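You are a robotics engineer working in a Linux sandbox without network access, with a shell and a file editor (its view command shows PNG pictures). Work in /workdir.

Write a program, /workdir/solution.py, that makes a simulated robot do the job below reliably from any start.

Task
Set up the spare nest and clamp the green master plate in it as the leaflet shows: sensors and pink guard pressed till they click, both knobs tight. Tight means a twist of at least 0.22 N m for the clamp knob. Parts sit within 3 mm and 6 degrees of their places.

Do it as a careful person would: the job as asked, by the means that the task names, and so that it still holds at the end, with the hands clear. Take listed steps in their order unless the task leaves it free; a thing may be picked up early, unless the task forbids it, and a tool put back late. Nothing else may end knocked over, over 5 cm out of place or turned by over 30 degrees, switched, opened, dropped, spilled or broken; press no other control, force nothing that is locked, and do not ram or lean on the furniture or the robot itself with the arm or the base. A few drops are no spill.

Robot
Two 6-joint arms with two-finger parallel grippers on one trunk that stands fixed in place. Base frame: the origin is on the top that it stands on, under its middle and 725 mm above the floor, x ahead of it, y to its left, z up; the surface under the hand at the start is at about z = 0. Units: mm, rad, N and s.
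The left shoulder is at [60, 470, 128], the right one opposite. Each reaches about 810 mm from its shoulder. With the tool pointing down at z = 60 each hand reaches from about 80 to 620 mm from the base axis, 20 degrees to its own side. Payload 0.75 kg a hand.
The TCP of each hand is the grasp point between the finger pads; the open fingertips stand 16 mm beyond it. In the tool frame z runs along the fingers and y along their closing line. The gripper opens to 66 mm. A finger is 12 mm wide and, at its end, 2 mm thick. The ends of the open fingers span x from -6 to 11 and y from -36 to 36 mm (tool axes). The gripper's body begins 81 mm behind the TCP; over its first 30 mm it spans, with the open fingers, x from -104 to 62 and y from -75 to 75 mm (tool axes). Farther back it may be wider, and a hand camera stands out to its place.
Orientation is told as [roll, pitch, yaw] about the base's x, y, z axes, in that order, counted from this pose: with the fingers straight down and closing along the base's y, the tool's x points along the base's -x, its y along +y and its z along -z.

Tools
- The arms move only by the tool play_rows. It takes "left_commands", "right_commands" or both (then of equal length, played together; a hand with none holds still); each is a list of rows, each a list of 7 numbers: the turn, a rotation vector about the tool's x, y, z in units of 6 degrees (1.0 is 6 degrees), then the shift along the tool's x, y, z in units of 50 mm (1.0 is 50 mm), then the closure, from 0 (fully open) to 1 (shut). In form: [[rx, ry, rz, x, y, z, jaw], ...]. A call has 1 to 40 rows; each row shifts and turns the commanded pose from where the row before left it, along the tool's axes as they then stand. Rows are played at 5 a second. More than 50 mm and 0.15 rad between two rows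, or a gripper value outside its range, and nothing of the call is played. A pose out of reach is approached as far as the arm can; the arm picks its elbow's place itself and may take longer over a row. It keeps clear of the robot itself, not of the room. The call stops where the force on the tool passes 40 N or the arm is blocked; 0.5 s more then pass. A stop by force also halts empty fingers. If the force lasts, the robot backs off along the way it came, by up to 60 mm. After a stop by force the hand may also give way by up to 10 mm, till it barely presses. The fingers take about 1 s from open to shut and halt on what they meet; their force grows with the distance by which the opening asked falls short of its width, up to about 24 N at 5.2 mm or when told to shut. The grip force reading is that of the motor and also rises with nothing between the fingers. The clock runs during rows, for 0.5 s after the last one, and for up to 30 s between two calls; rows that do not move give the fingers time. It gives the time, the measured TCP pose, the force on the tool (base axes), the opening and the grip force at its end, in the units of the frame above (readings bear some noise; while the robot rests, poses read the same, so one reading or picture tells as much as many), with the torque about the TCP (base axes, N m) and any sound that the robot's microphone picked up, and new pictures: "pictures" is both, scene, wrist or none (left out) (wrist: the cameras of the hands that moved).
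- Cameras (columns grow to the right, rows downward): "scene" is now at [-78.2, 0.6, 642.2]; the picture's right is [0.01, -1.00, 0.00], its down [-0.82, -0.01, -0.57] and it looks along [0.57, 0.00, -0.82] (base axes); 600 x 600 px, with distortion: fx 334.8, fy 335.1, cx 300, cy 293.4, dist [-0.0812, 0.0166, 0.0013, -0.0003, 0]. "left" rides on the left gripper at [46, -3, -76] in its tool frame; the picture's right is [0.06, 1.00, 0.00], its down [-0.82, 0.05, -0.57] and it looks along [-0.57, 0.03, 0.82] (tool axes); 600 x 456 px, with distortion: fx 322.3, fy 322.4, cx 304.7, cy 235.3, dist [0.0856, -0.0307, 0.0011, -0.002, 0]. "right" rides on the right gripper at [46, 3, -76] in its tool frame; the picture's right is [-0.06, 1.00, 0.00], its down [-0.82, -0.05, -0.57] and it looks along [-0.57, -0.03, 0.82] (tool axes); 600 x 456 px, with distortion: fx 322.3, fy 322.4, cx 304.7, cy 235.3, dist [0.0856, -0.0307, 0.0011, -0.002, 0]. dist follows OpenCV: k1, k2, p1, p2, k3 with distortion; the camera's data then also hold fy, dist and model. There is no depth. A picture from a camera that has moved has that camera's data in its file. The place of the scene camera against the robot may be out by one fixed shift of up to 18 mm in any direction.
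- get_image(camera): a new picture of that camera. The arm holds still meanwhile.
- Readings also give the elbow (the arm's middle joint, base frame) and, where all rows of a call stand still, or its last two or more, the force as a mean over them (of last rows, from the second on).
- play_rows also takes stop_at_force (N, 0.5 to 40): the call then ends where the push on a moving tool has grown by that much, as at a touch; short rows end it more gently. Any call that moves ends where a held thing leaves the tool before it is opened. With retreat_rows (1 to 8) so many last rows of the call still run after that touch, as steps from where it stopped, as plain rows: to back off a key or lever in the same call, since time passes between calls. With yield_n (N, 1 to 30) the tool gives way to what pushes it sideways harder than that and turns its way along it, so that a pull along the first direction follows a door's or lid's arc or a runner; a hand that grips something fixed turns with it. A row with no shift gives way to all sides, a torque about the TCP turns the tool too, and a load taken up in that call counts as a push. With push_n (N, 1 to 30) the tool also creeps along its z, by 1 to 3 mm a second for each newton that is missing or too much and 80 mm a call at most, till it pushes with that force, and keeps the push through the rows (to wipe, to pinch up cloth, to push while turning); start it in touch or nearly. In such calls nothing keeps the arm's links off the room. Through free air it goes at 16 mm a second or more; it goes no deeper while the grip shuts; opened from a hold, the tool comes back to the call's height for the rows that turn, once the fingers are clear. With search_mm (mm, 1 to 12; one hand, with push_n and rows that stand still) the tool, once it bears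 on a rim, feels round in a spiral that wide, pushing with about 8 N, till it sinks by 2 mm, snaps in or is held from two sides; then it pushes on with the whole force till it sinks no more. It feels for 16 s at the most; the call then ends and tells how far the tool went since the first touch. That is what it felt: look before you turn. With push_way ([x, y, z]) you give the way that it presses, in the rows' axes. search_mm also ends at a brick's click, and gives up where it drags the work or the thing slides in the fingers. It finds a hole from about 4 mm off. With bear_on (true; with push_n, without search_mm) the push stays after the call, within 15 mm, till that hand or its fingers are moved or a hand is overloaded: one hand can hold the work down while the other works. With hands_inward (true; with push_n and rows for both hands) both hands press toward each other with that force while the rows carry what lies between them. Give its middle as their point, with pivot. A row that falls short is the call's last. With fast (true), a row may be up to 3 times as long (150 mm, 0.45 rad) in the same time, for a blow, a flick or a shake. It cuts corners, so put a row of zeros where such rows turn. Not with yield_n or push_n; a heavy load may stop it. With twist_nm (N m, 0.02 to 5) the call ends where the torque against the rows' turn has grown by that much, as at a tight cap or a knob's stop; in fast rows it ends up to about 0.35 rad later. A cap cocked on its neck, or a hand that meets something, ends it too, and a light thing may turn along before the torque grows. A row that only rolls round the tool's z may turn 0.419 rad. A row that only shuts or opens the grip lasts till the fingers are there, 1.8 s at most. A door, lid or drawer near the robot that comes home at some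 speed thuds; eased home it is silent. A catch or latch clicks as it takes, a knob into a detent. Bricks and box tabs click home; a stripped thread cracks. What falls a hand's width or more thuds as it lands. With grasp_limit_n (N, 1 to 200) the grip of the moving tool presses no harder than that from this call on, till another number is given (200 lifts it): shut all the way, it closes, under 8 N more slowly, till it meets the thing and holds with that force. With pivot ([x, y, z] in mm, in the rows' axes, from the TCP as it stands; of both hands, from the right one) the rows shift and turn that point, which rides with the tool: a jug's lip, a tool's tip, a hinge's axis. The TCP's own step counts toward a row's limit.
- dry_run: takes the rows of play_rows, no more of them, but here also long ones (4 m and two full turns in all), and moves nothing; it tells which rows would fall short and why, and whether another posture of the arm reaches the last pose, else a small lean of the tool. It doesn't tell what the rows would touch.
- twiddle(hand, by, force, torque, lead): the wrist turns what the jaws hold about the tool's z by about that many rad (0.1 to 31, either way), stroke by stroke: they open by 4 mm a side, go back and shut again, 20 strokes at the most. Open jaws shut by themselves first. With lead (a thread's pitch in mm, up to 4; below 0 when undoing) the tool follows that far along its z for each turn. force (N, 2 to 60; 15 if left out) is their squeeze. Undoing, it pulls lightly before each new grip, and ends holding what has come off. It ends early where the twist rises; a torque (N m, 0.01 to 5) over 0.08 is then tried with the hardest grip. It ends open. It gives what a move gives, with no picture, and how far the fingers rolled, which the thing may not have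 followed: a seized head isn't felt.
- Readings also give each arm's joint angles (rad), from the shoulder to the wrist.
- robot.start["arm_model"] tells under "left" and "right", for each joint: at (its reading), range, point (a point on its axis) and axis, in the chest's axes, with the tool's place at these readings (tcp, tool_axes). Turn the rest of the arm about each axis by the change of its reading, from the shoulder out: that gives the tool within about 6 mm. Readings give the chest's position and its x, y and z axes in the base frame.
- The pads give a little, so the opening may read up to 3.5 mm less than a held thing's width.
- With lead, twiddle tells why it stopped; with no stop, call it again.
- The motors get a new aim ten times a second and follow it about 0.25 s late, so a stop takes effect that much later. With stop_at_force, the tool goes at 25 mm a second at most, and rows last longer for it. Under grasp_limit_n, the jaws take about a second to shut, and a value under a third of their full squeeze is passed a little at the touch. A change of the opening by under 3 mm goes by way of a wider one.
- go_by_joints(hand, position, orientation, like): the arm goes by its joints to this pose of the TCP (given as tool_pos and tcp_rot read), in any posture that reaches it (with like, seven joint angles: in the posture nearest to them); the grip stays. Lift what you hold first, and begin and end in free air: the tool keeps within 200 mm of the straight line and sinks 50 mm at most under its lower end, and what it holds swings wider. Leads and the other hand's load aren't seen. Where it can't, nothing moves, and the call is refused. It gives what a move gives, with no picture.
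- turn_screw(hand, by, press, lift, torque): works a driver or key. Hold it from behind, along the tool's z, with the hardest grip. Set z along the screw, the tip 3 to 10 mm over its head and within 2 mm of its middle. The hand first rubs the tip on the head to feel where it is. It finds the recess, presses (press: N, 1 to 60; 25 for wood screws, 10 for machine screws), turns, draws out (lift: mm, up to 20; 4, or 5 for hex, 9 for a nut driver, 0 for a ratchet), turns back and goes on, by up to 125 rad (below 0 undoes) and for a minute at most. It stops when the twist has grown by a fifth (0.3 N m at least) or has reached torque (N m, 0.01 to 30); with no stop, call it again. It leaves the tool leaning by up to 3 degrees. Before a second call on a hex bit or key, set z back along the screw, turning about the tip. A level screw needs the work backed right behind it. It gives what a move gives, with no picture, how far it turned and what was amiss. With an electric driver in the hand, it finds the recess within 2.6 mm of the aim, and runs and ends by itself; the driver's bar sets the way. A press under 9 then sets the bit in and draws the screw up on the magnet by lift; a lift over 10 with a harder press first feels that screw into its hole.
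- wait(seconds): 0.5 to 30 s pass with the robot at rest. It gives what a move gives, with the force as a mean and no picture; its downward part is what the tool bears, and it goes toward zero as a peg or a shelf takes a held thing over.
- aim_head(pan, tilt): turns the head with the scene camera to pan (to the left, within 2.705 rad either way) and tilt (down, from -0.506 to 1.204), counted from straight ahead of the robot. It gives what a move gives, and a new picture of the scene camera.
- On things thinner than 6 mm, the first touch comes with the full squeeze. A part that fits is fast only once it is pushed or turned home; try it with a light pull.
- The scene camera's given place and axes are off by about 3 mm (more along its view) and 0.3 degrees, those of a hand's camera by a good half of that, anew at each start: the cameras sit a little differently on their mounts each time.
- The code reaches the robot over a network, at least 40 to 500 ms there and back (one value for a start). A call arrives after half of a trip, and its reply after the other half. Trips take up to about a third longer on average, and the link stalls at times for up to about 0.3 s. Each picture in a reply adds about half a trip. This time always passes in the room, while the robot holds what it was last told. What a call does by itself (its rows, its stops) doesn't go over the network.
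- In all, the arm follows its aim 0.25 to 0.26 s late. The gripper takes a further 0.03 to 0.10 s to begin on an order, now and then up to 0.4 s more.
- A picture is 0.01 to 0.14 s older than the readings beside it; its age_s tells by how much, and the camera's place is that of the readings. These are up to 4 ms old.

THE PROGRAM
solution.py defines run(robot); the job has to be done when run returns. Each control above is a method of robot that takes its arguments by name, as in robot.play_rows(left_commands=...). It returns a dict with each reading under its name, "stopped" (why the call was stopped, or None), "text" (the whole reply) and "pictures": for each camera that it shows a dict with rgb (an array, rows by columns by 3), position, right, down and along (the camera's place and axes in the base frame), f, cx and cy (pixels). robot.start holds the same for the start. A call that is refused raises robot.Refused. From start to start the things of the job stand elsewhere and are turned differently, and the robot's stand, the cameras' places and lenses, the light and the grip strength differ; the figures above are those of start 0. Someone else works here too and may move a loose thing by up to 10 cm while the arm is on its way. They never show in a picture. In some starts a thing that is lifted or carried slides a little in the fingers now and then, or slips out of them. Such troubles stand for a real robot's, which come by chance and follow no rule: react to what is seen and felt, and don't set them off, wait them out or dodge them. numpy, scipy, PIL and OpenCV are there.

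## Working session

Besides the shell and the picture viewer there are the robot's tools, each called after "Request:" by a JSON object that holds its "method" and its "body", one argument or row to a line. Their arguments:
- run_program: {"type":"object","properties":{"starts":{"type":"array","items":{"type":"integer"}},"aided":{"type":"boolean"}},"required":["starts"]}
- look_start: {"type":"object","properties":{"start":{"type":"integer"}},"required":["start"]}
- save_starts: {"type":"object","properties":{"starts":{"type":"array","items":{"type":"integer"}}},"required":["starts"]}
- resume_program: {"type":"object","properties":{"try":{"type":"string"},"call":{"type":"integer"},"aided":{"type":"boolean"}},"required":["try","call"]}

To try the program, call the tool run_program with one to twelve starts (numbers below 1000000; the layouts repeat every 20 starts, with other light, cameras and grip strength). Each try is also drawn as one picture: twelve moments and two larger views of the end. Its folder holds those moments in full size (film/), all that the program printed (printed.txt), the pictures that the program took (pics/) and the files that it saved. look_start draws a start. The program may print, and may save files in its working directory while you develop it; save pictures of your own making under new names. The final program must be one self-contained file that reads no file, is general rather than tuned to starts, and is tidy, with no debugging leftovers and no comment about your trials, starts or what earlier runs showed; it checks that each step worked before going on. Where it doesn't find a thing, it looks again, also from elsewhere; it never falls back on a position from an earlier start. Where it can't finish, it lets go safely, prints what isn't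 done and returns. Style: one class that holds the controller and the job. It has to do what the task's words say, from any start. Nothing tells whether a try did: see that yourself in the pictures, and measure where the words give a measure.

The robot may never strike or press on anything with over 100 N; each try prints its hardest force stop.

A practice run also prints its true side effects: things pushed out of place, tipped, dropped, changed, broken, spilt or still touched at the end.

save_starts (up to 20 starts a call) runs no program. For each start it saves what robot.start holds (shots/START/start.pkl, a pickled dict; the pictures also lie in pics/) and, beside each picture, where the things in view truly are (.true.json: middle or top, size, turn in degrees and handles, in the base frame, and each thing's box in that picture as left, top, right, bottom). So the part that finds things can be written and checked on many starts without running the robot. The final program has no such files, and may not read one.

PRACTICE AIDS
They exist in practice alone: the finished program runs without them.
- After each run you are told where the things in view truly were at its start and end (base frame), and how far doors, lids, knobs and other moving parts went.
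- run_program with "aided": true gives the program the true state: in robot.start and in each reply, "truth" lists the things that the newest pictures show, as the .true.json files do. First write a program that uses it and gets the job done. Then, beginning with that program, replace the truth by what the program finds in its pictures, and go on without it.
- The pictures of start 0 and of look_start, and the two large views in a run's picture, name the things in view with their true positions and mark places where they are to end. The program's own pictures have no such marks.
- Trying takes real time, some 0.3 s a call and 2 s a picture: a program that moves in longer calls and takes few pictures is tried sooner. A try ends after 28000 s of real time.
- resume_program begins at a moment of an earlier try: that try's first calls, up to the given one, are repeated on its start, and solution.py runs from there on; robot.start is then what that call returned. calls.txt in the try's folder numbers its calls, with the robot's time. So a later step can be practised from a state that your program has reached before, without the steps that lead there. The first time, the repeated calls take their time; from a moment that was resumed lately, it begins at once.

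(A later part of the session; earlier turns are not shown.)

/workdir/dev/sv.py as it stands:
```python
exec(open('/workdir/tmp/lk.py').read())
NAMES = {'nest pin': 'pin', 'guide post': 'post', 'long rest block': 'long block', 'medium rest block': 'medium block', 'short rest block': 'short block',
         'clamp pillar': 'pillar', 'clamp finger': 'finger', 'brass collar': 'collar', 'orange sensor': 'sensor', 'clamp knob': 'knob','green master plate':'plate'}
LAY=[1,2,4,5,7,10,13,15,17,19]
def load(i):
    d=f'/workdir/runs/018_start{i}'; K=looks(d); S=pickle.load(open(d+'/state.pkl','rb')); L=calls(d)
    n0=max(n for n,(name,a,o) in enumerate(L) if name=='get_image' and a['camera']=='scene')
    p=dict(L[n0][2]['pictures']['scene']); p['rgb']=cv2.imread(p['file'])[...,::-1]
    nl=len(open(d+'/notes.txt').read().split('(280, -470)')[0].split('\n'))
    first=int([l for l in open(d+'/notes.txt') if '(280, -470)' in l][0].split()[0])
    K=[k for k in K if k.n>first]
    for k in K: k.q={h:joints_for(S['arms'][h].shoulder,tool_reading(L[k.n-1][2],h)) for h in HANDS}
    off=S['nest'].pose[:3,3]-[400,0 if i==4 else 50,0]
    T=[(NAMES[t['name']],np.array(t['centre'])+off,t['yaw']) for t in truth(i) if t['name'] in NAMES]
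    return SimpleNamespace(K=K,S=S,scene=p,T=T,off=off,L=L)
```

```bash
cd /workdir; cat src/f_finding.py; cat tmp/det.py
```

```text
# ---------------------------------------------------------------------------- finding things

def thing_of(kind, shape, pose, spread=RESTING):
    return SimpleNamespace(kind=kind, shape=shape, pose=pose, spread=spread, range=400.0)


def tints_of(view):
    """Redness, blueness and brightness, as logarithms."""
    red, green, blue = np.moveaxis(np.log(cv2.GaussianBlur(view.rgb, (0, 0), 0.8) + 4), -1, 0)
    return np.stack([red - green, blue - green, (red + green + blue) / 3], -1)


def bench_tint(view, nest):
    """The tint of the bench, from a strip in front of the nest and beside it."""
    strip = np.concatenate([polygon(corners(0, 0, 0, 145 + gap, 175 + gap), ANY_TONE)[:, 0] for gap in (20, 35, 50)])
    pixels = project(view, carry(nest.pose, strip[strip[:, 0] < 0]))
    return sample(tints_of(view), pixels[sample(view.free, pixels) > 0.99])


def colour_masks(view, bench):
    """Which pixels could be of each colour, judged against the bench's tint."""
    red, blue, light = np.moveaxis(tints_of(view) - bench, -1, 0)
    plain = (red < 0.4) & (blue > -0.5)
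    masks = {"bench": plain & (red - blue < 0.14) & (light > -0.95), "green": plain & (blue < -0.08 - 1.05 * red) & (light > -0.5),
             "orange": (red > 0.6) & (blue < -0.3 * red), "red": (red > 0.6) & (blue > -0.42 * red) & (blue < 0.03 * red),
             "pink": (red > 0.5) & (blue > 0.02 * red), "brass": (red < 0.7) & (blue < -0.6)}
    neutral = plain & ~masks["bench"] & ~masks["green"]
    return {**masks, "grey": neutral & (light > -0.75), "black": neutral & (light < -0.3), "light": light}


def silhouettes(view, things, corner=(0, 0), size=None):
    """For each colour, the pixels that the things' solids of that colour cover."""
    covers = {}
    for thing in things:
        for solid, colour in zip(thing.shape.solids, thing.shape.colours):
            points = carry(thing.pose, hull_points(solid))
            if ((points - view.pose[:3, 3]) @ view.pose[:3, 2]).max() > 30:
                paint_hull(covers.setdefault(colour, np.zeros(size or view.free.shape, np.uint8)), project(view, points) - corner, 1)
    return covers


def union(masks, like):
    return np.any([np.zeros(like.shape, bool), *masks], 0)


def widened(mask, radius):
    return cv2.dilate(mask.astype(np.uint8), cv2.getStructuringElement(cv2.MORPH_ELLIPSE, (2 * radius + 1, 2 * radius + 1))) > 0


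def odd_patches(view, colours, nest):
    """Grey pixels on the grey nest that differ from their surroundings, away from its own markings."""
    light = colours["light"].astype(np.float32)
    face, marks = (union(silhouettes(view, [thing_of("nest", shape, nest.pose)]).values(), light) for shape in (NEST_FACE, NEST_MARKS))
    bare = ~widened(~face | (view.free == 0), 4) & ~widened(marks, 4) & colours["grey"]
    odd = cv2.morphologyEx(light, cv2.MORPH_GRADIENT, np.ones((3, 3))) > 0.09
    for _ in range(2):
        weights = (bare & ~odd).astype(np.float32)
        odd |= np.abs(light - cv2.blur(light * weights, (81, 81)) / (cv2.blur(weights, (81, 81)) + 1e-4)) > 0.15
    return ~widened(~widened(odd & bare, 4), 4)


def scene_of(view, tint, bench, supports):
    """What a search for parts needs to know of a view: colours, the bench and the size of a pixel on it."""
    grid = np.stack(np.meshgrid(*map(np.arange, view.free.shape[::-1])), -1)
    ground = at_height(view, grid, 0).reshape(*view.free.shape, 3)
    on_bench = ((ground[..., :2] > bench[0]) & (ground[..., :2] < bench[1])).all(-1)
    return SimpleNamespace(view=view, colours=colour_masks(view, tint), grid=grid, on_bench=on_bench, odd=np.zeros_like(on_bench),
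                           scale=np.linalg.norm(ground - view.pose[:3, 3], axis=-1) / view.focal[0], relief=relief_of(supports))


def account_for(scene, things):
    """Notes the pixels of each colour that no known thing accounts for, and those that no known part hides."""
    view, colours = scene.view, scene.colours
    covers = [widened(cover, 3) & colours.get(colour, True) for colour, cover in silhouettes(view, things).items()]
    parts = union(silhouettes(view, [thing for thing in things if thing.kind in KINDS and thing.kind != "plate"]).values(), view.free)
    left = (scene.on_bench & ~union(covers, view.free) | scene.odd & ~widened(parts, 4)) & (view.free > 0)
    scene.things, scene.shown = things, (view.free > 0) & ~parts
    scene.news = {colour: left & colours[colour] for colour in PART_COLOURS}


def dropped(scene, kind, pose, freedom, pixel=None):
    """The pose slid along the line of sight (through the pixel, if given) till the part rests on what is under it."""
    eye, middle = scene.view.pose[:3, 3], carry(pose, kind.middle)
    way = middle - eye if pixel is None else rays(scene.view, [pixel])[0]
    points = carry(pose, kind.points) - middle

    def raised(rise):
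        return eye + way * (np.reshape(rise, (-1, 1)) - points[:, 2].min() - eye[2]) / min(way[2], -1e-3)

    rises = np.arange(0.0, 101, 2)
    poses = np.tile(np.eye(4), (len(rises), 1, 1))
    poses[:, :3, 3] = raised(rises)
    if kind.has_stem and pose[2, 2] > 0.999:
        rise = NEST_FLOOR * (headroom(scene.relief.core, poses[2:3], points[np.argmin(points[:, 2])][None])[0] < 0)
    else:
        gaps = headroom(scene.relief.exact if freedom is LEANING else scene.relief.core, poses, points)
        lowest = np.argmax(gaps > -1.5)
        rise = rises[lowest] - np.clip(gaps[lowest], -1.5, 1)
    return shift(*raised(rise)[0] - middle) @ pose


def silhouette_match(view, gains, kind, pose):
    """Slides the part's silhouette to where it gains the most; gives the gain and the slide in pixels."""
    pixels = project(view, carry(pose, kind.shape.hull))
    zoom = 40 / max(np.ptp(pixels, axis=0).max(), 40)
    small = seen_from(view, view.pose, focal=zoom * view.focal, centre=zoom * view.centre)
    low, size = np.floor(zoom * pixels.min(0)), np.ceil(zoom * np.ptp(pixels, axis=0)).astype(int) + 2
    window = np.c_[zoom * np.eye(2), size // 2 - low]
    scores = np.zeros(size[::-1] + 1, np.float32)
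    for colour, stamp in silhouettes(small, [thing_of(kind.name, kind.shape, pose)], low, tuple(size[::-1])).items():
        scores += cv2.matchTemplate(cv2.warpAffine(gains[colour], window, tuple(2 * size)), stamp.astype(np.float32), cv2.TM_CCORR)
    _, score, _, place = cv2.minMaxLoc(scores)
    return score / zoom ** 2, (place - size // 2) / zoom


def agreement(scene, kind, pose):
    """The share of the part's silhouette that is in view, and the shares of that which have its colour and are unexplained."""
    pixels = project(scene.view, carry(pose, kind.shape.hull))
    low, high = (np.clip(bound, -200, 800).astype(int) for bound in (pixels.min(0), pixels.max(0) + 2))
    covers = silhouettes(scene.view, [thing_of(kind.name, kind.shape, pose)], low, tuple(np.maximum(high - low, 1)[::-1]))
    pixels = np.argwhere(covers.get(kind.colour, [[0]])) + low[::-1]
    seen = pixels[((pixels >= 0) & (pixels < scene.shown.shape)).all(1)]
    seen = tuple(seen[scene.shown[tuple(seen.T)]].T)
    return len(seen[0]) / max(len(pixels), 1), *(masks[kind.colour][seen].sum() / max(len(seen[0]), 1) for masks in (scene.colours, scene.news))


def fit_part(scene, kind, pose, freedom):
    """Fits a part that rests on what is under it, and rates it: its quality is about 1 for a true part."""
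    others = [thing for thing in scene.things if distance(thing.shape, carry(inverse(thing.pose) @ pose, kind.middle)) < 80]
    for reaches in ((7, 5, 3), (3, 2, 1.5)):
        pose = dropped(scene, kind, pose, freedom)
        fit = fit_shape([scene.view], kind.shape, pose, freedom, carry(pose, kind.middle), others, reaches=reaches)
        pose = fit.pose
    part = thing_of(kind.name, kind.shape, pose, freedom)
    part.in_view, coloured, fresh = agreement(scene, kind, pose)
    part.quality = (min(fit.share / kind.clarity, 1.1) * min(coloured + 0.3, 1) * min(0.8 + 0.4 * fresh, 1) * min(fit.count / 35, 1)
                    * (0.92 if freedom is LEANING else 1) * (fresh > 0.12))
    part.merit = part.quality ** 3 * (fit.count + 60) * (0.85 if freedom is LEANING else 1)
    part.range = np.linalg.norm(carry(pose, kind.middle) - scene.view.pose[:3, 3])
    return part


def identify(scene, seed):
    """The part that best accounts for the unexplained pixels at the seed."""
    kinds = [kind for kind in KINDS.values() if scene.news[kind.colour][seed[1], seed[0]] and kind.name != "plate"]
    colours = scene.colours
    gains = {colour: (np.where(scene.news[colour], 1, np.where(colours[colour], -0.1, -0.4 - 0.6 * colours["bench"])) * scene.shown).astype(np.float32)
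             for colour in {colour for kind in kinds for colour in kind.shape.colours}}
    around = at_height(scene.view, [seed], 20)[0, :2] + 25 * spokes(8)[:, :2]
    freedoms = [RESTING] + [LEANING] * bool(np.ptp(sample(scene.relief.near, (around - RELIEF_CORNER) / RELIEF_CELL)) > 4)
    matches = []
    for kind in kinds:
        for attitude in kind.attitudes + kind.leanings * (len(freedoms) > 1):
            is_rest = any(attitude is rest for rest in kind.attitudes)
            pose = dropped(scene, kind, attitude, RESTING if is_rest else LEANING, seed)
            score, slide = silhouette_match(scene.view, gains, kind, pose)
            matches.append((score, kind, pose, seed + slide, is_rest))
    matches.sort(key=lambda match: -match[0])
    parts, tried = [], []
    for score, kind, pose, pixel, is_rest in matches:
        family = kind.name, *np.round(np.abs(pose[2, :3]) * is_rest, 1)
        if score > 0.6 * matches[0][0] and tried.count(family) < (2 if is_rest else 4):
            tried.append(family)
            for freedom in freedoms if is_rest else [LEANING]:
                start = dropped(scene, kind, pose, freedom, pixel)
                if agreement(scene, kind, start)[0] > 0.6 and not (freedom is LEANING and any(part.quality > 0.97 for part in parts)):
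                    parts.append(fit_part(scene, kind, start, freedom))
    return max(parts, key=lambda part: part.merit, default=None)


def new_parts(scene):
    """Finds the parts that account for the unexplained patches of a near view."""
    found, open_to_search = [], ~widened(scene.view.free == 0, 8) & (scene.scale < 1.3)
    for _ in range(14):
        widths = {colour: cv2.distanceTransform((mask & open_to_search).astype(np.uint8), cv2.DIST_L2, 3) * scene.scale
                  for colour, mask in scene.news.items()}
        width = next((widths[colour] for colour, least in PART_COLOURS.items() if widths[colour].max() > least), None)
        if width is None:
            break
        seed = scene.grid.reshape(-1, 2)[width.argmax()]
        part = identify(scene, seed)
        new_parts.log.append((seed, part and '%s q%.2f in%.2f' % (part.kind, part.quality, part.in_view)))
        if part and part.quality > 0.78 and part.in_view > 0.85:
            found.append(part)
            account_for(scene, scene.things + [part])
        open_to_search &= np.linalg.norm(scene.grid - seed, axis=-1) * scene.scale > (4 if found and part is found[-1] else 22) + width.max()
    return found


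new_parts.log = []


def find_large(scene, shape, colour, yaws, height_spread):
    """Finds the rack or the plate: the widest unexplained patch of its colour."""
    view, middle = scene.view, shift(*np.mean(shape.bounds, 0))
    patch = ~widened(~widened(scene.news[colour], 3), 3)
    seed = scene.grid.reshape(-1, 2)[cv2.distanceTransform(patch.astype(np.uint8), cv2.DIST_L2, 3).argmax()]
    point = at_height(view, [seed], middle[2, 3] + 2 * height_spread)[0]
    gains = {colour: np.where(patch, 1, -1).astype(np.float32)}
    kind = SimpleNamespace(name=colour, shape=shape)
    (_, slide), yaw = max(((silhouette_match(view, gains, kind, shift(*point) @ turn(z=yaw) @ inverse(middle)), yaw) for yaw in yaws),
                          key=lambda match: match[0][0])
    point = at_height(view, [seed + slide], point[2])[0]
    return best_fit([view], shape, shift(*point) @ turn(z=yaw) @ inverse(middle), [20, 20, height_spread, 0.002, 0.002, 0.2], point, (),
                    (span(12, 2), span(12, 2), 0, 0, 0, span(0.12, 0.03)), reaches=(3, 2, 1.5))


exec(open('/workdir/dev/sv.py').read())
from collections import Counter
def run_one(i):
    D=load(i); j=NestJob.__new__(NestJob); vars(j).update(D.S); j.nest.shape=NEST; j.furniture=[j.nest]; j.steps=[]
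    big=[]; j.note=lambda w,*a: big.extend(a) if w=='large' else 0
    j.find_furniture(view_of(D.scene,j.scene_pose)); y0=-50*(i==4); out=[]
    out.append('bench %s rack %.2f %s plate %.2f %s %.1f'%((j.bench-D.off[:2]).ravel().round(),big[1].share,big[1].pose[:3,3]-D.off-[510.5,-285+y0,0],big[2].share,big[2].pose[:3,3]-D.off-[415,380+y0,40],np.degrees(heading(big[2].pose))))
    for h in HANDS: j.arms[h].tint=np.median(np.concatenate([bench_tint(k.view,j.nest) for k in D.K if k.hand==h]),0)
    want=Counter(k for st in leaflet_steps() for k,_ in st); t0=time.time()
    for on_nest in (0,1):
      for k in D.K[9*on_nest:16-3*on_nest]:
        if on_nest and not want-Counter(p.kind for p in j.parts): break
        new_parts.log.clear(); j.observe(k.hand,k.view,on_nest)
        if os.environ.get('V'): out.append('   v %d %s'%(k.n,[l[1] for l in new_parts.log]))
        im=draw(k.view,[(t.shape,t.pose) for t in j.parts])[::-1,::-1].copy()
        for s,_ in new_parts.log: cv2.circle(im,tuple(map(int,s)),9,(0,0,255),1)
        cv2.imwrite(f'/tmp/det_{i}_{k.n}.png',label(im[::-1,::-1].copy(),f'{i} {k.n}'))
    got=Counter(p.kind for p in j.parts)
    out.insert(0,'LAYOUT %d cpu %.0f missing %s surplus %s'%(i,time.time()-t0,dict(want-got),dict(got-want)))
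    for p in j.parts[1:]:
        m=carry(p.pose,KINDS[p.kind].middle); e=[m-c for n,c,y in D.T if n==p.kind]; e=min(e,key=np.linalg.norm) if e else np.ones(3)*999
        tilt=np.degrees(np.arccos(np.clip(p.pose[2,2],-1,1)))
        if (np.linalg.norm(e)>7.5 and not(p.kind in('knob','guard','sensor') and np.linalg.norm(e)>25)) or tilt>3 or p.spread is LEANING or p.quality<.8: out.append('   %s %s err %s tilt %.0f %s q%.2f r%.0f'%(p.kind,(m-D.off).round(),e.round() if np.linalg.norm(e)<99 else '-',tilt,'L'*(p.spread is LEANING),p.quality,p.range))
    print('\n'.join(out))
if __name__=='__main__':
    from multiprocessing import Pool
    cv2.setNumThreads(1); Pool(2).map(run_one,[int(a) for a in sys.argv[1:]] or LAY,1)
```

```bash
cd /workdir; cat src/l_const.py src/m_job.py
```

```text
# ---------------------------------------------------------------------------- the job

# Views of the nest: how far short of its middle and aside of it, height, lean and roll.
CALIBRATION_VIEWS = [(150, 0, 220, 0.05, 0.0), (70, 0, 165, 0.3, 0.0), (130, 70, 150, 0.0, 0.9),
                     (130, -70, 150, 0.0, -0.9), (40, 0, 160, 0.25, 2.3), (160, 0, 135, -0.15, 0.0)]
APPROACH = 50.0
FINGER_PLAY = 12.0
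STIR_DEPTH = 4.5
PADS = np.array([2.5, 0.0, 11.0])
REGRASP_COST = 2.5


class NestJob:
    """Drives both arms through the leaflet's steps."""

    def __init__(self, robot):
        self.robot = robot
        self.clicks = 0
        self.arms = {hand: self.new_arm(hand) for hand in HANDS}
        self.take_readings(robot.start)
        for arm in self.arms.values():
            arm.aim = arm.q + np.mean(dead_band(arm.q), 0)
        self.nest = None
        self.scene_pose = None
        self.furniture = []
        self.parts = []

    def new_arm(self, hand):
        start = self.robot.start
        shoulder = np.add(start["chest position"], start["arm_model"][hand]["point"][1])
        mount = inverse(tool_reading(start, hand)) @ camera_pose(start["pictures"][hand])
        return SimpleNamespace(shoulder=shoulder, mount=mount, errors=np.zeros(18), sightings=[], jaw=0.0, held=None)

    # ------------------------------------------------------------------------ readings

    def take_readings(self, reply):
        for hand, arm in self.arms.items():
            arm.q = joints_for(arm.shoulder, tool_reading(reply, hand))
            arm.opening = reply[hand + "_grip_width"]
        self.clicks += any(sound in str(reply.get("heard")) for sound in ("snap", "click"))

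    def tool(self, hand, q=None):
        """Where the tool truly is at these joint readings (by default the present ones)."""
        arm = self.arms[hand]
        return true_tool(arm.shoulder, arm.errors, arm.q if q is None else q)

    def joints(self, hand, tool):
        """The joint readings at which the tool is truly at this pose."""
        arm = self.arms[hand]
        q = joints_for(arm.shoulder + arm.errors[9:12], tool)
        return q - joint_errors(arm.errors, q)

    def reaches(self, hand, tool, margin=0.0):
        q = self.joints(hand, tool)
        return bool(((q > JOINT_LOW + margin) & (q < JOINT_HIGH - margin)).all())

    def look(self, hand):
        arm = self.arms[hand]
        tool = self.tool(hand)
        view = view_of(self.robot.get_image(camera=hand)["pictures"][hand], tool @ nudged(arm.mount, arm.errors[12:]))
        mask_fingers(view, tool, arm.opening)
        return view

    def things(self, *but):
        """All that stands in the room, as far as it is known."""
        standing = [part for part in self.parts if not any(part is arm.held for arm in self.arms.values())]
        return [thing for thing in self.furniture + standing if not any(thing is other for other in but)]

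    # ------------------------------------------------------------------------ moving

    def play(self, hand, aims, rest=1, **options):
        """Commands these joint aims, one a row, and then holds still for some rows."""
        arm = self.arms[hand]
        rows, pose = [], arm_frames(arm.shoulder, arm.aim)[2]
        for aim in aims:
            target = arm_frames(arm.shoulder, aim)[2]
            step = difference(target, pose)
            count = int(max(np.linalg.norm(step[:3]) / 48, np.linalg.norm(step[3:]) / 0.145)) + 1
            for _ in range(count):
                turning, shifting = (step[3:] / count) @ pose[:3, :3], (step[:3] / count) @ pose[:3, :3]
                rows.append([*map(float, turning / np.radians(6)), *map(float, shifting / 50), arm.jaw])
                pose = nudged(pose, step / count)
            arm.aim = aim
        rows += [[0.0] * 6 + [arm.jaw]] * rest
        for first in range(0, len(rows), 40):
            reply = self.robot.play_rows(**{hand + "_commands": rows[first:first + 40]}, **options)
            self.take_readings(reply)
            if reply["stopped"]:
                arm.aim = arm.q + np.mean(dead_band(arm.q), 0)
                break
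        return reply

    def leading(self, hand, route):
        """Aims that lead each joint through the route by as much as its friction holds it back."""
        arm = self.arms[hand]
        aims, reached, lead = [], arm.q, arm.aim - arm.q
        for target in route:
            backwards, forwards = dead_band(target)
            moves = np.abs(target - reached) > SMALLEST_MOVE
            lead = np.where(moves, np.where(target > reached, forwards, backwards), np.clip(lead, backwards, forwards))
            reached = np.where(moves, target, reached)
            aims.append(target + lead)
        return aims

    def follow(self, hand, route, exact=False, in_touch=False):
        """Moves along these joint readings.

        The robot's solver stops up to a millimetre short of a row. In an exact move a slight
        rocking of the wrist keeps it working.
        """
        arm = self.arms[hand]
        aims = np.array(self.leading(hand, [*route, route[-1]]))
        if exact:
            aims[-2::-2, 5] += 0.028
        reply = self.play(hand, aims, rest=0)
        if reply["stopped"]:
            raise RuntimeError(f"the {hand} arm was stopped: {reply['stopped']}")
        if not in_touch:
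            arm.aim = arm.q + np.clip(arm.aim - arm.q, *dead_band(arm.q))
        return reply

    def paced(self, hand, corners, pace):
        """Joint readings along a polyline, pace mm a row at most, easing in and out."""
        dense = np.concatenate([np.linspace(a, b, 8, endpoint=False) for a, b in zip(corners, corners[1:])] + [corners[-1:]])
        tools = [self.tool(hand, q) for q in dense]
        steps = np.array([difference(b, a) for a, b in zip(tools, tools[1:])])
        lengths = np.maximum(np.linalg.norm(steps[:, :3], axis=1), 300 * np.linalg.norm(steps[:, 3:], axis=1))
        along = np.r_[0, np.cumsum(lengths + 1e-9)]
        count = int(along[-1] / pace) + 3
        speeds = np.minimum(np.minimum(np.arange(count), np.arange(count)[::-1]) + 0.5, 2.5)
        return np.array([np.interp(np.cumsum(speeds) / speeds.sum() * along[-1], along, joint) for joint in dense.T]).T

    def straight(self, hand, goal):
        """Joint readings along the straight line from the tool to the goal."""
        start = self.tool(hand)
        step = difference(goal, start)
        shares = np.linspace(0, 1, int(np.linalg.norm(step[:3]) / 12) + 2)[1:]
        return [self.arms[hand].q] + [np.clip(self.joints(hand, nudged(start, share * step)), JOINT_LOW - 0.12, JOINT_HIGH + 0.06)
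                                      for share in shares]

    def glide(self, hand, goal, pace=14):
        self.follow(hand, self.paced(hand, self.straight(hand, goal), pace), exact=True)

    def raised(self, hand, q, lift):
        """The joint readings with the tool higher, and drawn in as far as the reach demands."""
        tool = shift(z=lift) @ self.tool(hand, q)
        wrist = tool[:3, 3] - HAND_LENGTH * tool[:3, 2] - self.arms[hand].shoulder
        excess = max(np.hypot(*wrist[:2]) - np.sqrt(max(588 ** 2 - wrist[2] ** 2, 0)), 0)
        return np.clip(self.joints(hand, shift(*-excess * unit(wrist[:2])) @ tool), JOINT_LOW, JOINT_HIGH) if lift else q

    def travel(self, hand, goal, pace=38):
        """Goes to the goal by the lowest route that keeps well clear of everything."""
        arm = self.arms[hand]
        ends = arm.q, np.clip(self.joints(hand, goal), JOINT_LOW - 0.1, JOINT_HIGH + 0.05)
        points = np.r_[finger_points(arm.opening), BODY_POINTS]
        if arm.held:
            points = np.r_[points, carry(arm.grip, surface_points(arm.held.shape))]
        relief = relief_of(self.things())
        options = []
        for lifts in sorted(((a, b) for a in (0, 25, 50, 90, 160) for b in (0, 25, 50, 90, 160)), key=sum):
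            tops = [self.raised(hand, q, lift) for q, lift in zip(ends, lifts)]
            tools = np.array([self.tool(hand, q) for q in np.linspace(*tops, int(np.abs(tops[1] - tops[0]).max() / 0.035) + 2)])
            risk = sum(weight * np.clip(margin - headroom(heights, tools, points), 0, 25).sum()
                       for heights, margin, weight in ((relief.wide, 15, 1), (relief.near, 8, 5)))
            options.append((risk + 0.05 * sum(lifts), tops))
            if risk == 0:
                break
        self.follow(hand, self.paced(hand, [ends[0], *min(options, key=lambda option: option[0])[1], ends[1]], pace))

    def miss(self, hand, goal, point, q=None):
        """The step that a point (in tool axes) still lacks to its place at the tool's goal."""
        return difference(goal @ shift(*point), self.tool(hand, q) @ shift(*point))

    def closing_in(self, hand, goal, point, used=(0, 1, 3, 4, 5), start=None):
        """The joint readings that bring the point to its goal by the used joints alone."""
        q, used = np.array(self.arms[hand].q if start is None else start), list(used)
        weights = np.array([1, 1, 1 in used, 15, 15, 100])
        for _ in range(2):
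            error = self.miss(hand, goal, point, q)
            slopes = np.array([error - self.miss(hand, goal, point, q + 1e-3 * np.eye(6)[joint]) for joint in used]).T / 1e-3
            q[used] += np.linalg.lstsq(slopes * weights[:, None], error * weights, rcond=None)[0]
        return q

    def settle(self, hand, goal, point, tolerance=0.5, height_tolerance=2.5):
        """Brings a point over its goal. The elbow, which sticks and slips the most, is kept still."""
        for _ in range(3):
            error = self.miss(hand, goal, point)
            off_height = abs(error[2]) > height_tolerance
            if not off_height and np.hypot(*error[:2]) < tolerance and abs(error[5]) < 0.012:
                break
            target = self.closing_in(hand, goal, point, [0, 3, 4, 5] + [1] * int(off_height))
            self.follow(hand, np.linspace(self.arms[hand].q, target, 3 + int(abs(error[2]) / 4))[1:], exact=True)

    def approach(self, hand, goal, point, height, tolerance=0.5):
        """Brings the point straight over its goal, with the elbow already bent as the goal needs it."""
        start = self.closing_in(hand, shift(z=height + 6) @ goal, point, start=self.joints(hand, goal))
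        self.glide(hand, self.tool(hand, start))
        self.settle(hand, shift(z=height) @ goal, point, tolerance, height / 2)

    def sink(self, hand, goal, point, stir=0.0, turns=2.5):
        """Lowers the point slowly to its goal; if something stops it, the soft arm bears on that.

        With stir, the point circles in a spiral that wide over the last millimetres, to find a hole.
        """
        drop, end = -self.miss(hand, goal, point)[2], self.closing_in(hand, goal, point)
        wrist = 0, 3, 4, 5
        probes = [(goal, wrist), (shift(x=1) @ goal, wrist), (shift(y=1) @ goal, wrist), (shift(z=1) @ goal, (1, *wrist))]
        base, *ways = (self.closing_in(hand, probe, point, used, end) for probe, used in probes)
        last = min(drop, STIR_DEPTH) * bool(stir)
        steps = [(0, 0, height) for height in np.linspace(drop, last, 3 + int(abs(drop - last) / 2.5))[1:]]
        for share in np.linspace(0, 1, int(8 * turns) + 1)[1:] if stir else ():
            radius, angle = stir * (0.25 + 0.75 * share), 2 * np.pi * turns * share
            steps.append((radius * np.cos(angle), radius * np.sin(angle), last * (1 - share)))
        route = end + np.array(steps + [(0, 0, 0)] * bool(stir)) @ (np.array(ways) - base)
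        return self.follow(hand, route, exact=True, in_touch=True)

    def set_opening(self, hand, opening, **options):
        self.arms[hand].jaw = float(np.clip(1 - opening / FULL_OPENING, 0, 1))
        return self.play(hand, [], **options)

    def park(self, hand):
        shoulder = self.arms[hand].shoulder
        goal = reaching(shoulder, shoulder + [250, 0, 190], lean=0.1)
        if np.abs(self.joints(hand, goal) - self.arms[hand].q).max() > 0.15:
            self.travel(hand, goal)

    # ------------------------------------------------------------------------ calibration

    def find_nest(self):
        """Finds the nest in the scene picture, and levels that camera on it."""
        picture = self.robot.get_image(camera="scene")["pictures"]["scene"]
        view = view_of(picture, camera_pose(picture))
        pose = shift(400, 0, 0)
        edges = outline(view, NEST, pose)
        pose = best_poses(view, edges, poses_around(pose, pose[:3, 3], span(88, 8), span(144, 8), 0, 0, 0, span(0.3, 0.06)), 3)[0]
        pose = best_poses(view, edges, poses_around(pose, pose[:3, 3], span(10, 2), span(6, 2), span(16, 8), 0, 0, span(0.04, 0.02)), 1.2)[0]
        fit = fit_shape([view], NEST, pose @ shift(z=-pose[2, 3]), [30, 30, 12, 0.006, 0.006, 0.1], pose[:3, 3], start=pose, reaches=(3, 2, 1.5, 1.5))
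        level = shift(*fit.pose[:2, 3]) @ turn(z=heading(fit.pose))
        self.scene_pose = level @ inverse(fit.pose) @ view.pose
        self.nest = SimpleNamespace(kind="nest", shape=NEST, pose=level)
        self.furniture = [self.nest]

    def centre_camera(self, hand, views):
        """Finds the hand camera's seat from where it sees the open fingers."""
        arm = self.arms[hand]
        views = [seen_from(view, arm.mount, free=np.ones_like(view.free)) for view in views]
        fit = best_fit(views, fingertips_shape(arm.opening), np.eye(4), [2, 2, 2] + [1e-4] * 3, np.zeros(3), (),
                       (span(5, 0.5), span(4, 0.5), span(6, 1), 0, 0, 0), count=8)
        self.note('fingers', hand, fit)
        if fit.share > 0.6:
            arm.mount = inverse(fit.pose) @ arm.mount

    def sight_nest(self, hand, view, doubt):
        """Measures the hand camera's pose on the nest; doubt is the angle by which it may be out."""
        eye, things = view.pose[:3, 3], self.things(self.nest)
        edges = outline(view, NEST, self.nest.pose, things)
        turns = [span(doubt, doubt / 7)] * 3
        starts = best_poses(view, edges, poses_around(self.nest.pose, self.tool(hand)[:3, 3], 0, 0, 0, *turns), 1 + 22 * doubt, 4)
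        reaches = [reach for reach in (16, 10, 6) if reach < 3 + 100 * doubt] + [4, 3, 2, 1.5]
        fit = max((fit_shape([view], NEST, self.nest.pose, [30] * 3 + [0.15] * 3, eye, things, start, reaches) for start in starts),
                  key=lambda trial: trial.count)
        self.note('sight', hand, view, fit)
        if fit.share > 0.55 and fit.count > 80:
            arm = self.arms[hand]
            arm.sightings.append((arm.q, self.nest.pose @ inverse(fit.pose) @ view.pose))
            self.fit_errors(arm)

    @staticmethod
    def fit_errors(arm):
        to_tool = inverse(arm.mount)

        def misses(scaled):
            errors = scaled * ERROR_SPREAD
            seat = nudged(arm.mount, errors[12:]) @ to_tool
            steps = [difference(true_tool(arm.shoulder, errors, q) @ seat, camera @ to_tool) for q, camera in arm.sightings]
            return np.r_[np.ravel(steps / np.array([0.6] * 3 + [0.003] * 3)), scaled]

        arm.errors = least_squares(misses, arm.errors / ERROR_SPREAD, loss="soft_l1", f_scale=2.5).x * ERROR_SPREAD

    def calibrate(self, hand):
        arm = self.arms[hand]
        toward = unit((self.nest.pose[:3, 3] - arm.shoulder) * [1, 1, 0])
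        inward = np.sign(arm.shoulder[1])
        views = []
        for back, aside, height, lean, roll in CALIBRATION_VIEWS:
            point = self.nest.pose[:3, 3] - back * toward + aside * inward * np.cross(UP, toward) + height * UP
            goal = reaching(arm.shoulder, point, lean, roll * inward)
            if self.reaches(hand, goal):
                self.travel(hand, goal)
                views.append(self.look(hand))
                self.sight_nest(hand, views[-1], (0.15, 0.06, 0.03)[min(len(arm.sightings), 2)])
        if len(arm.sightings) < 3:
            raise RuntimeError(f"the {hand} camera did not recognise the nest")
        self.centre_camera(hand, views)
        self.fit_errors(arm)
        self.park(hand)

    def note(self, *args):
        pass
```

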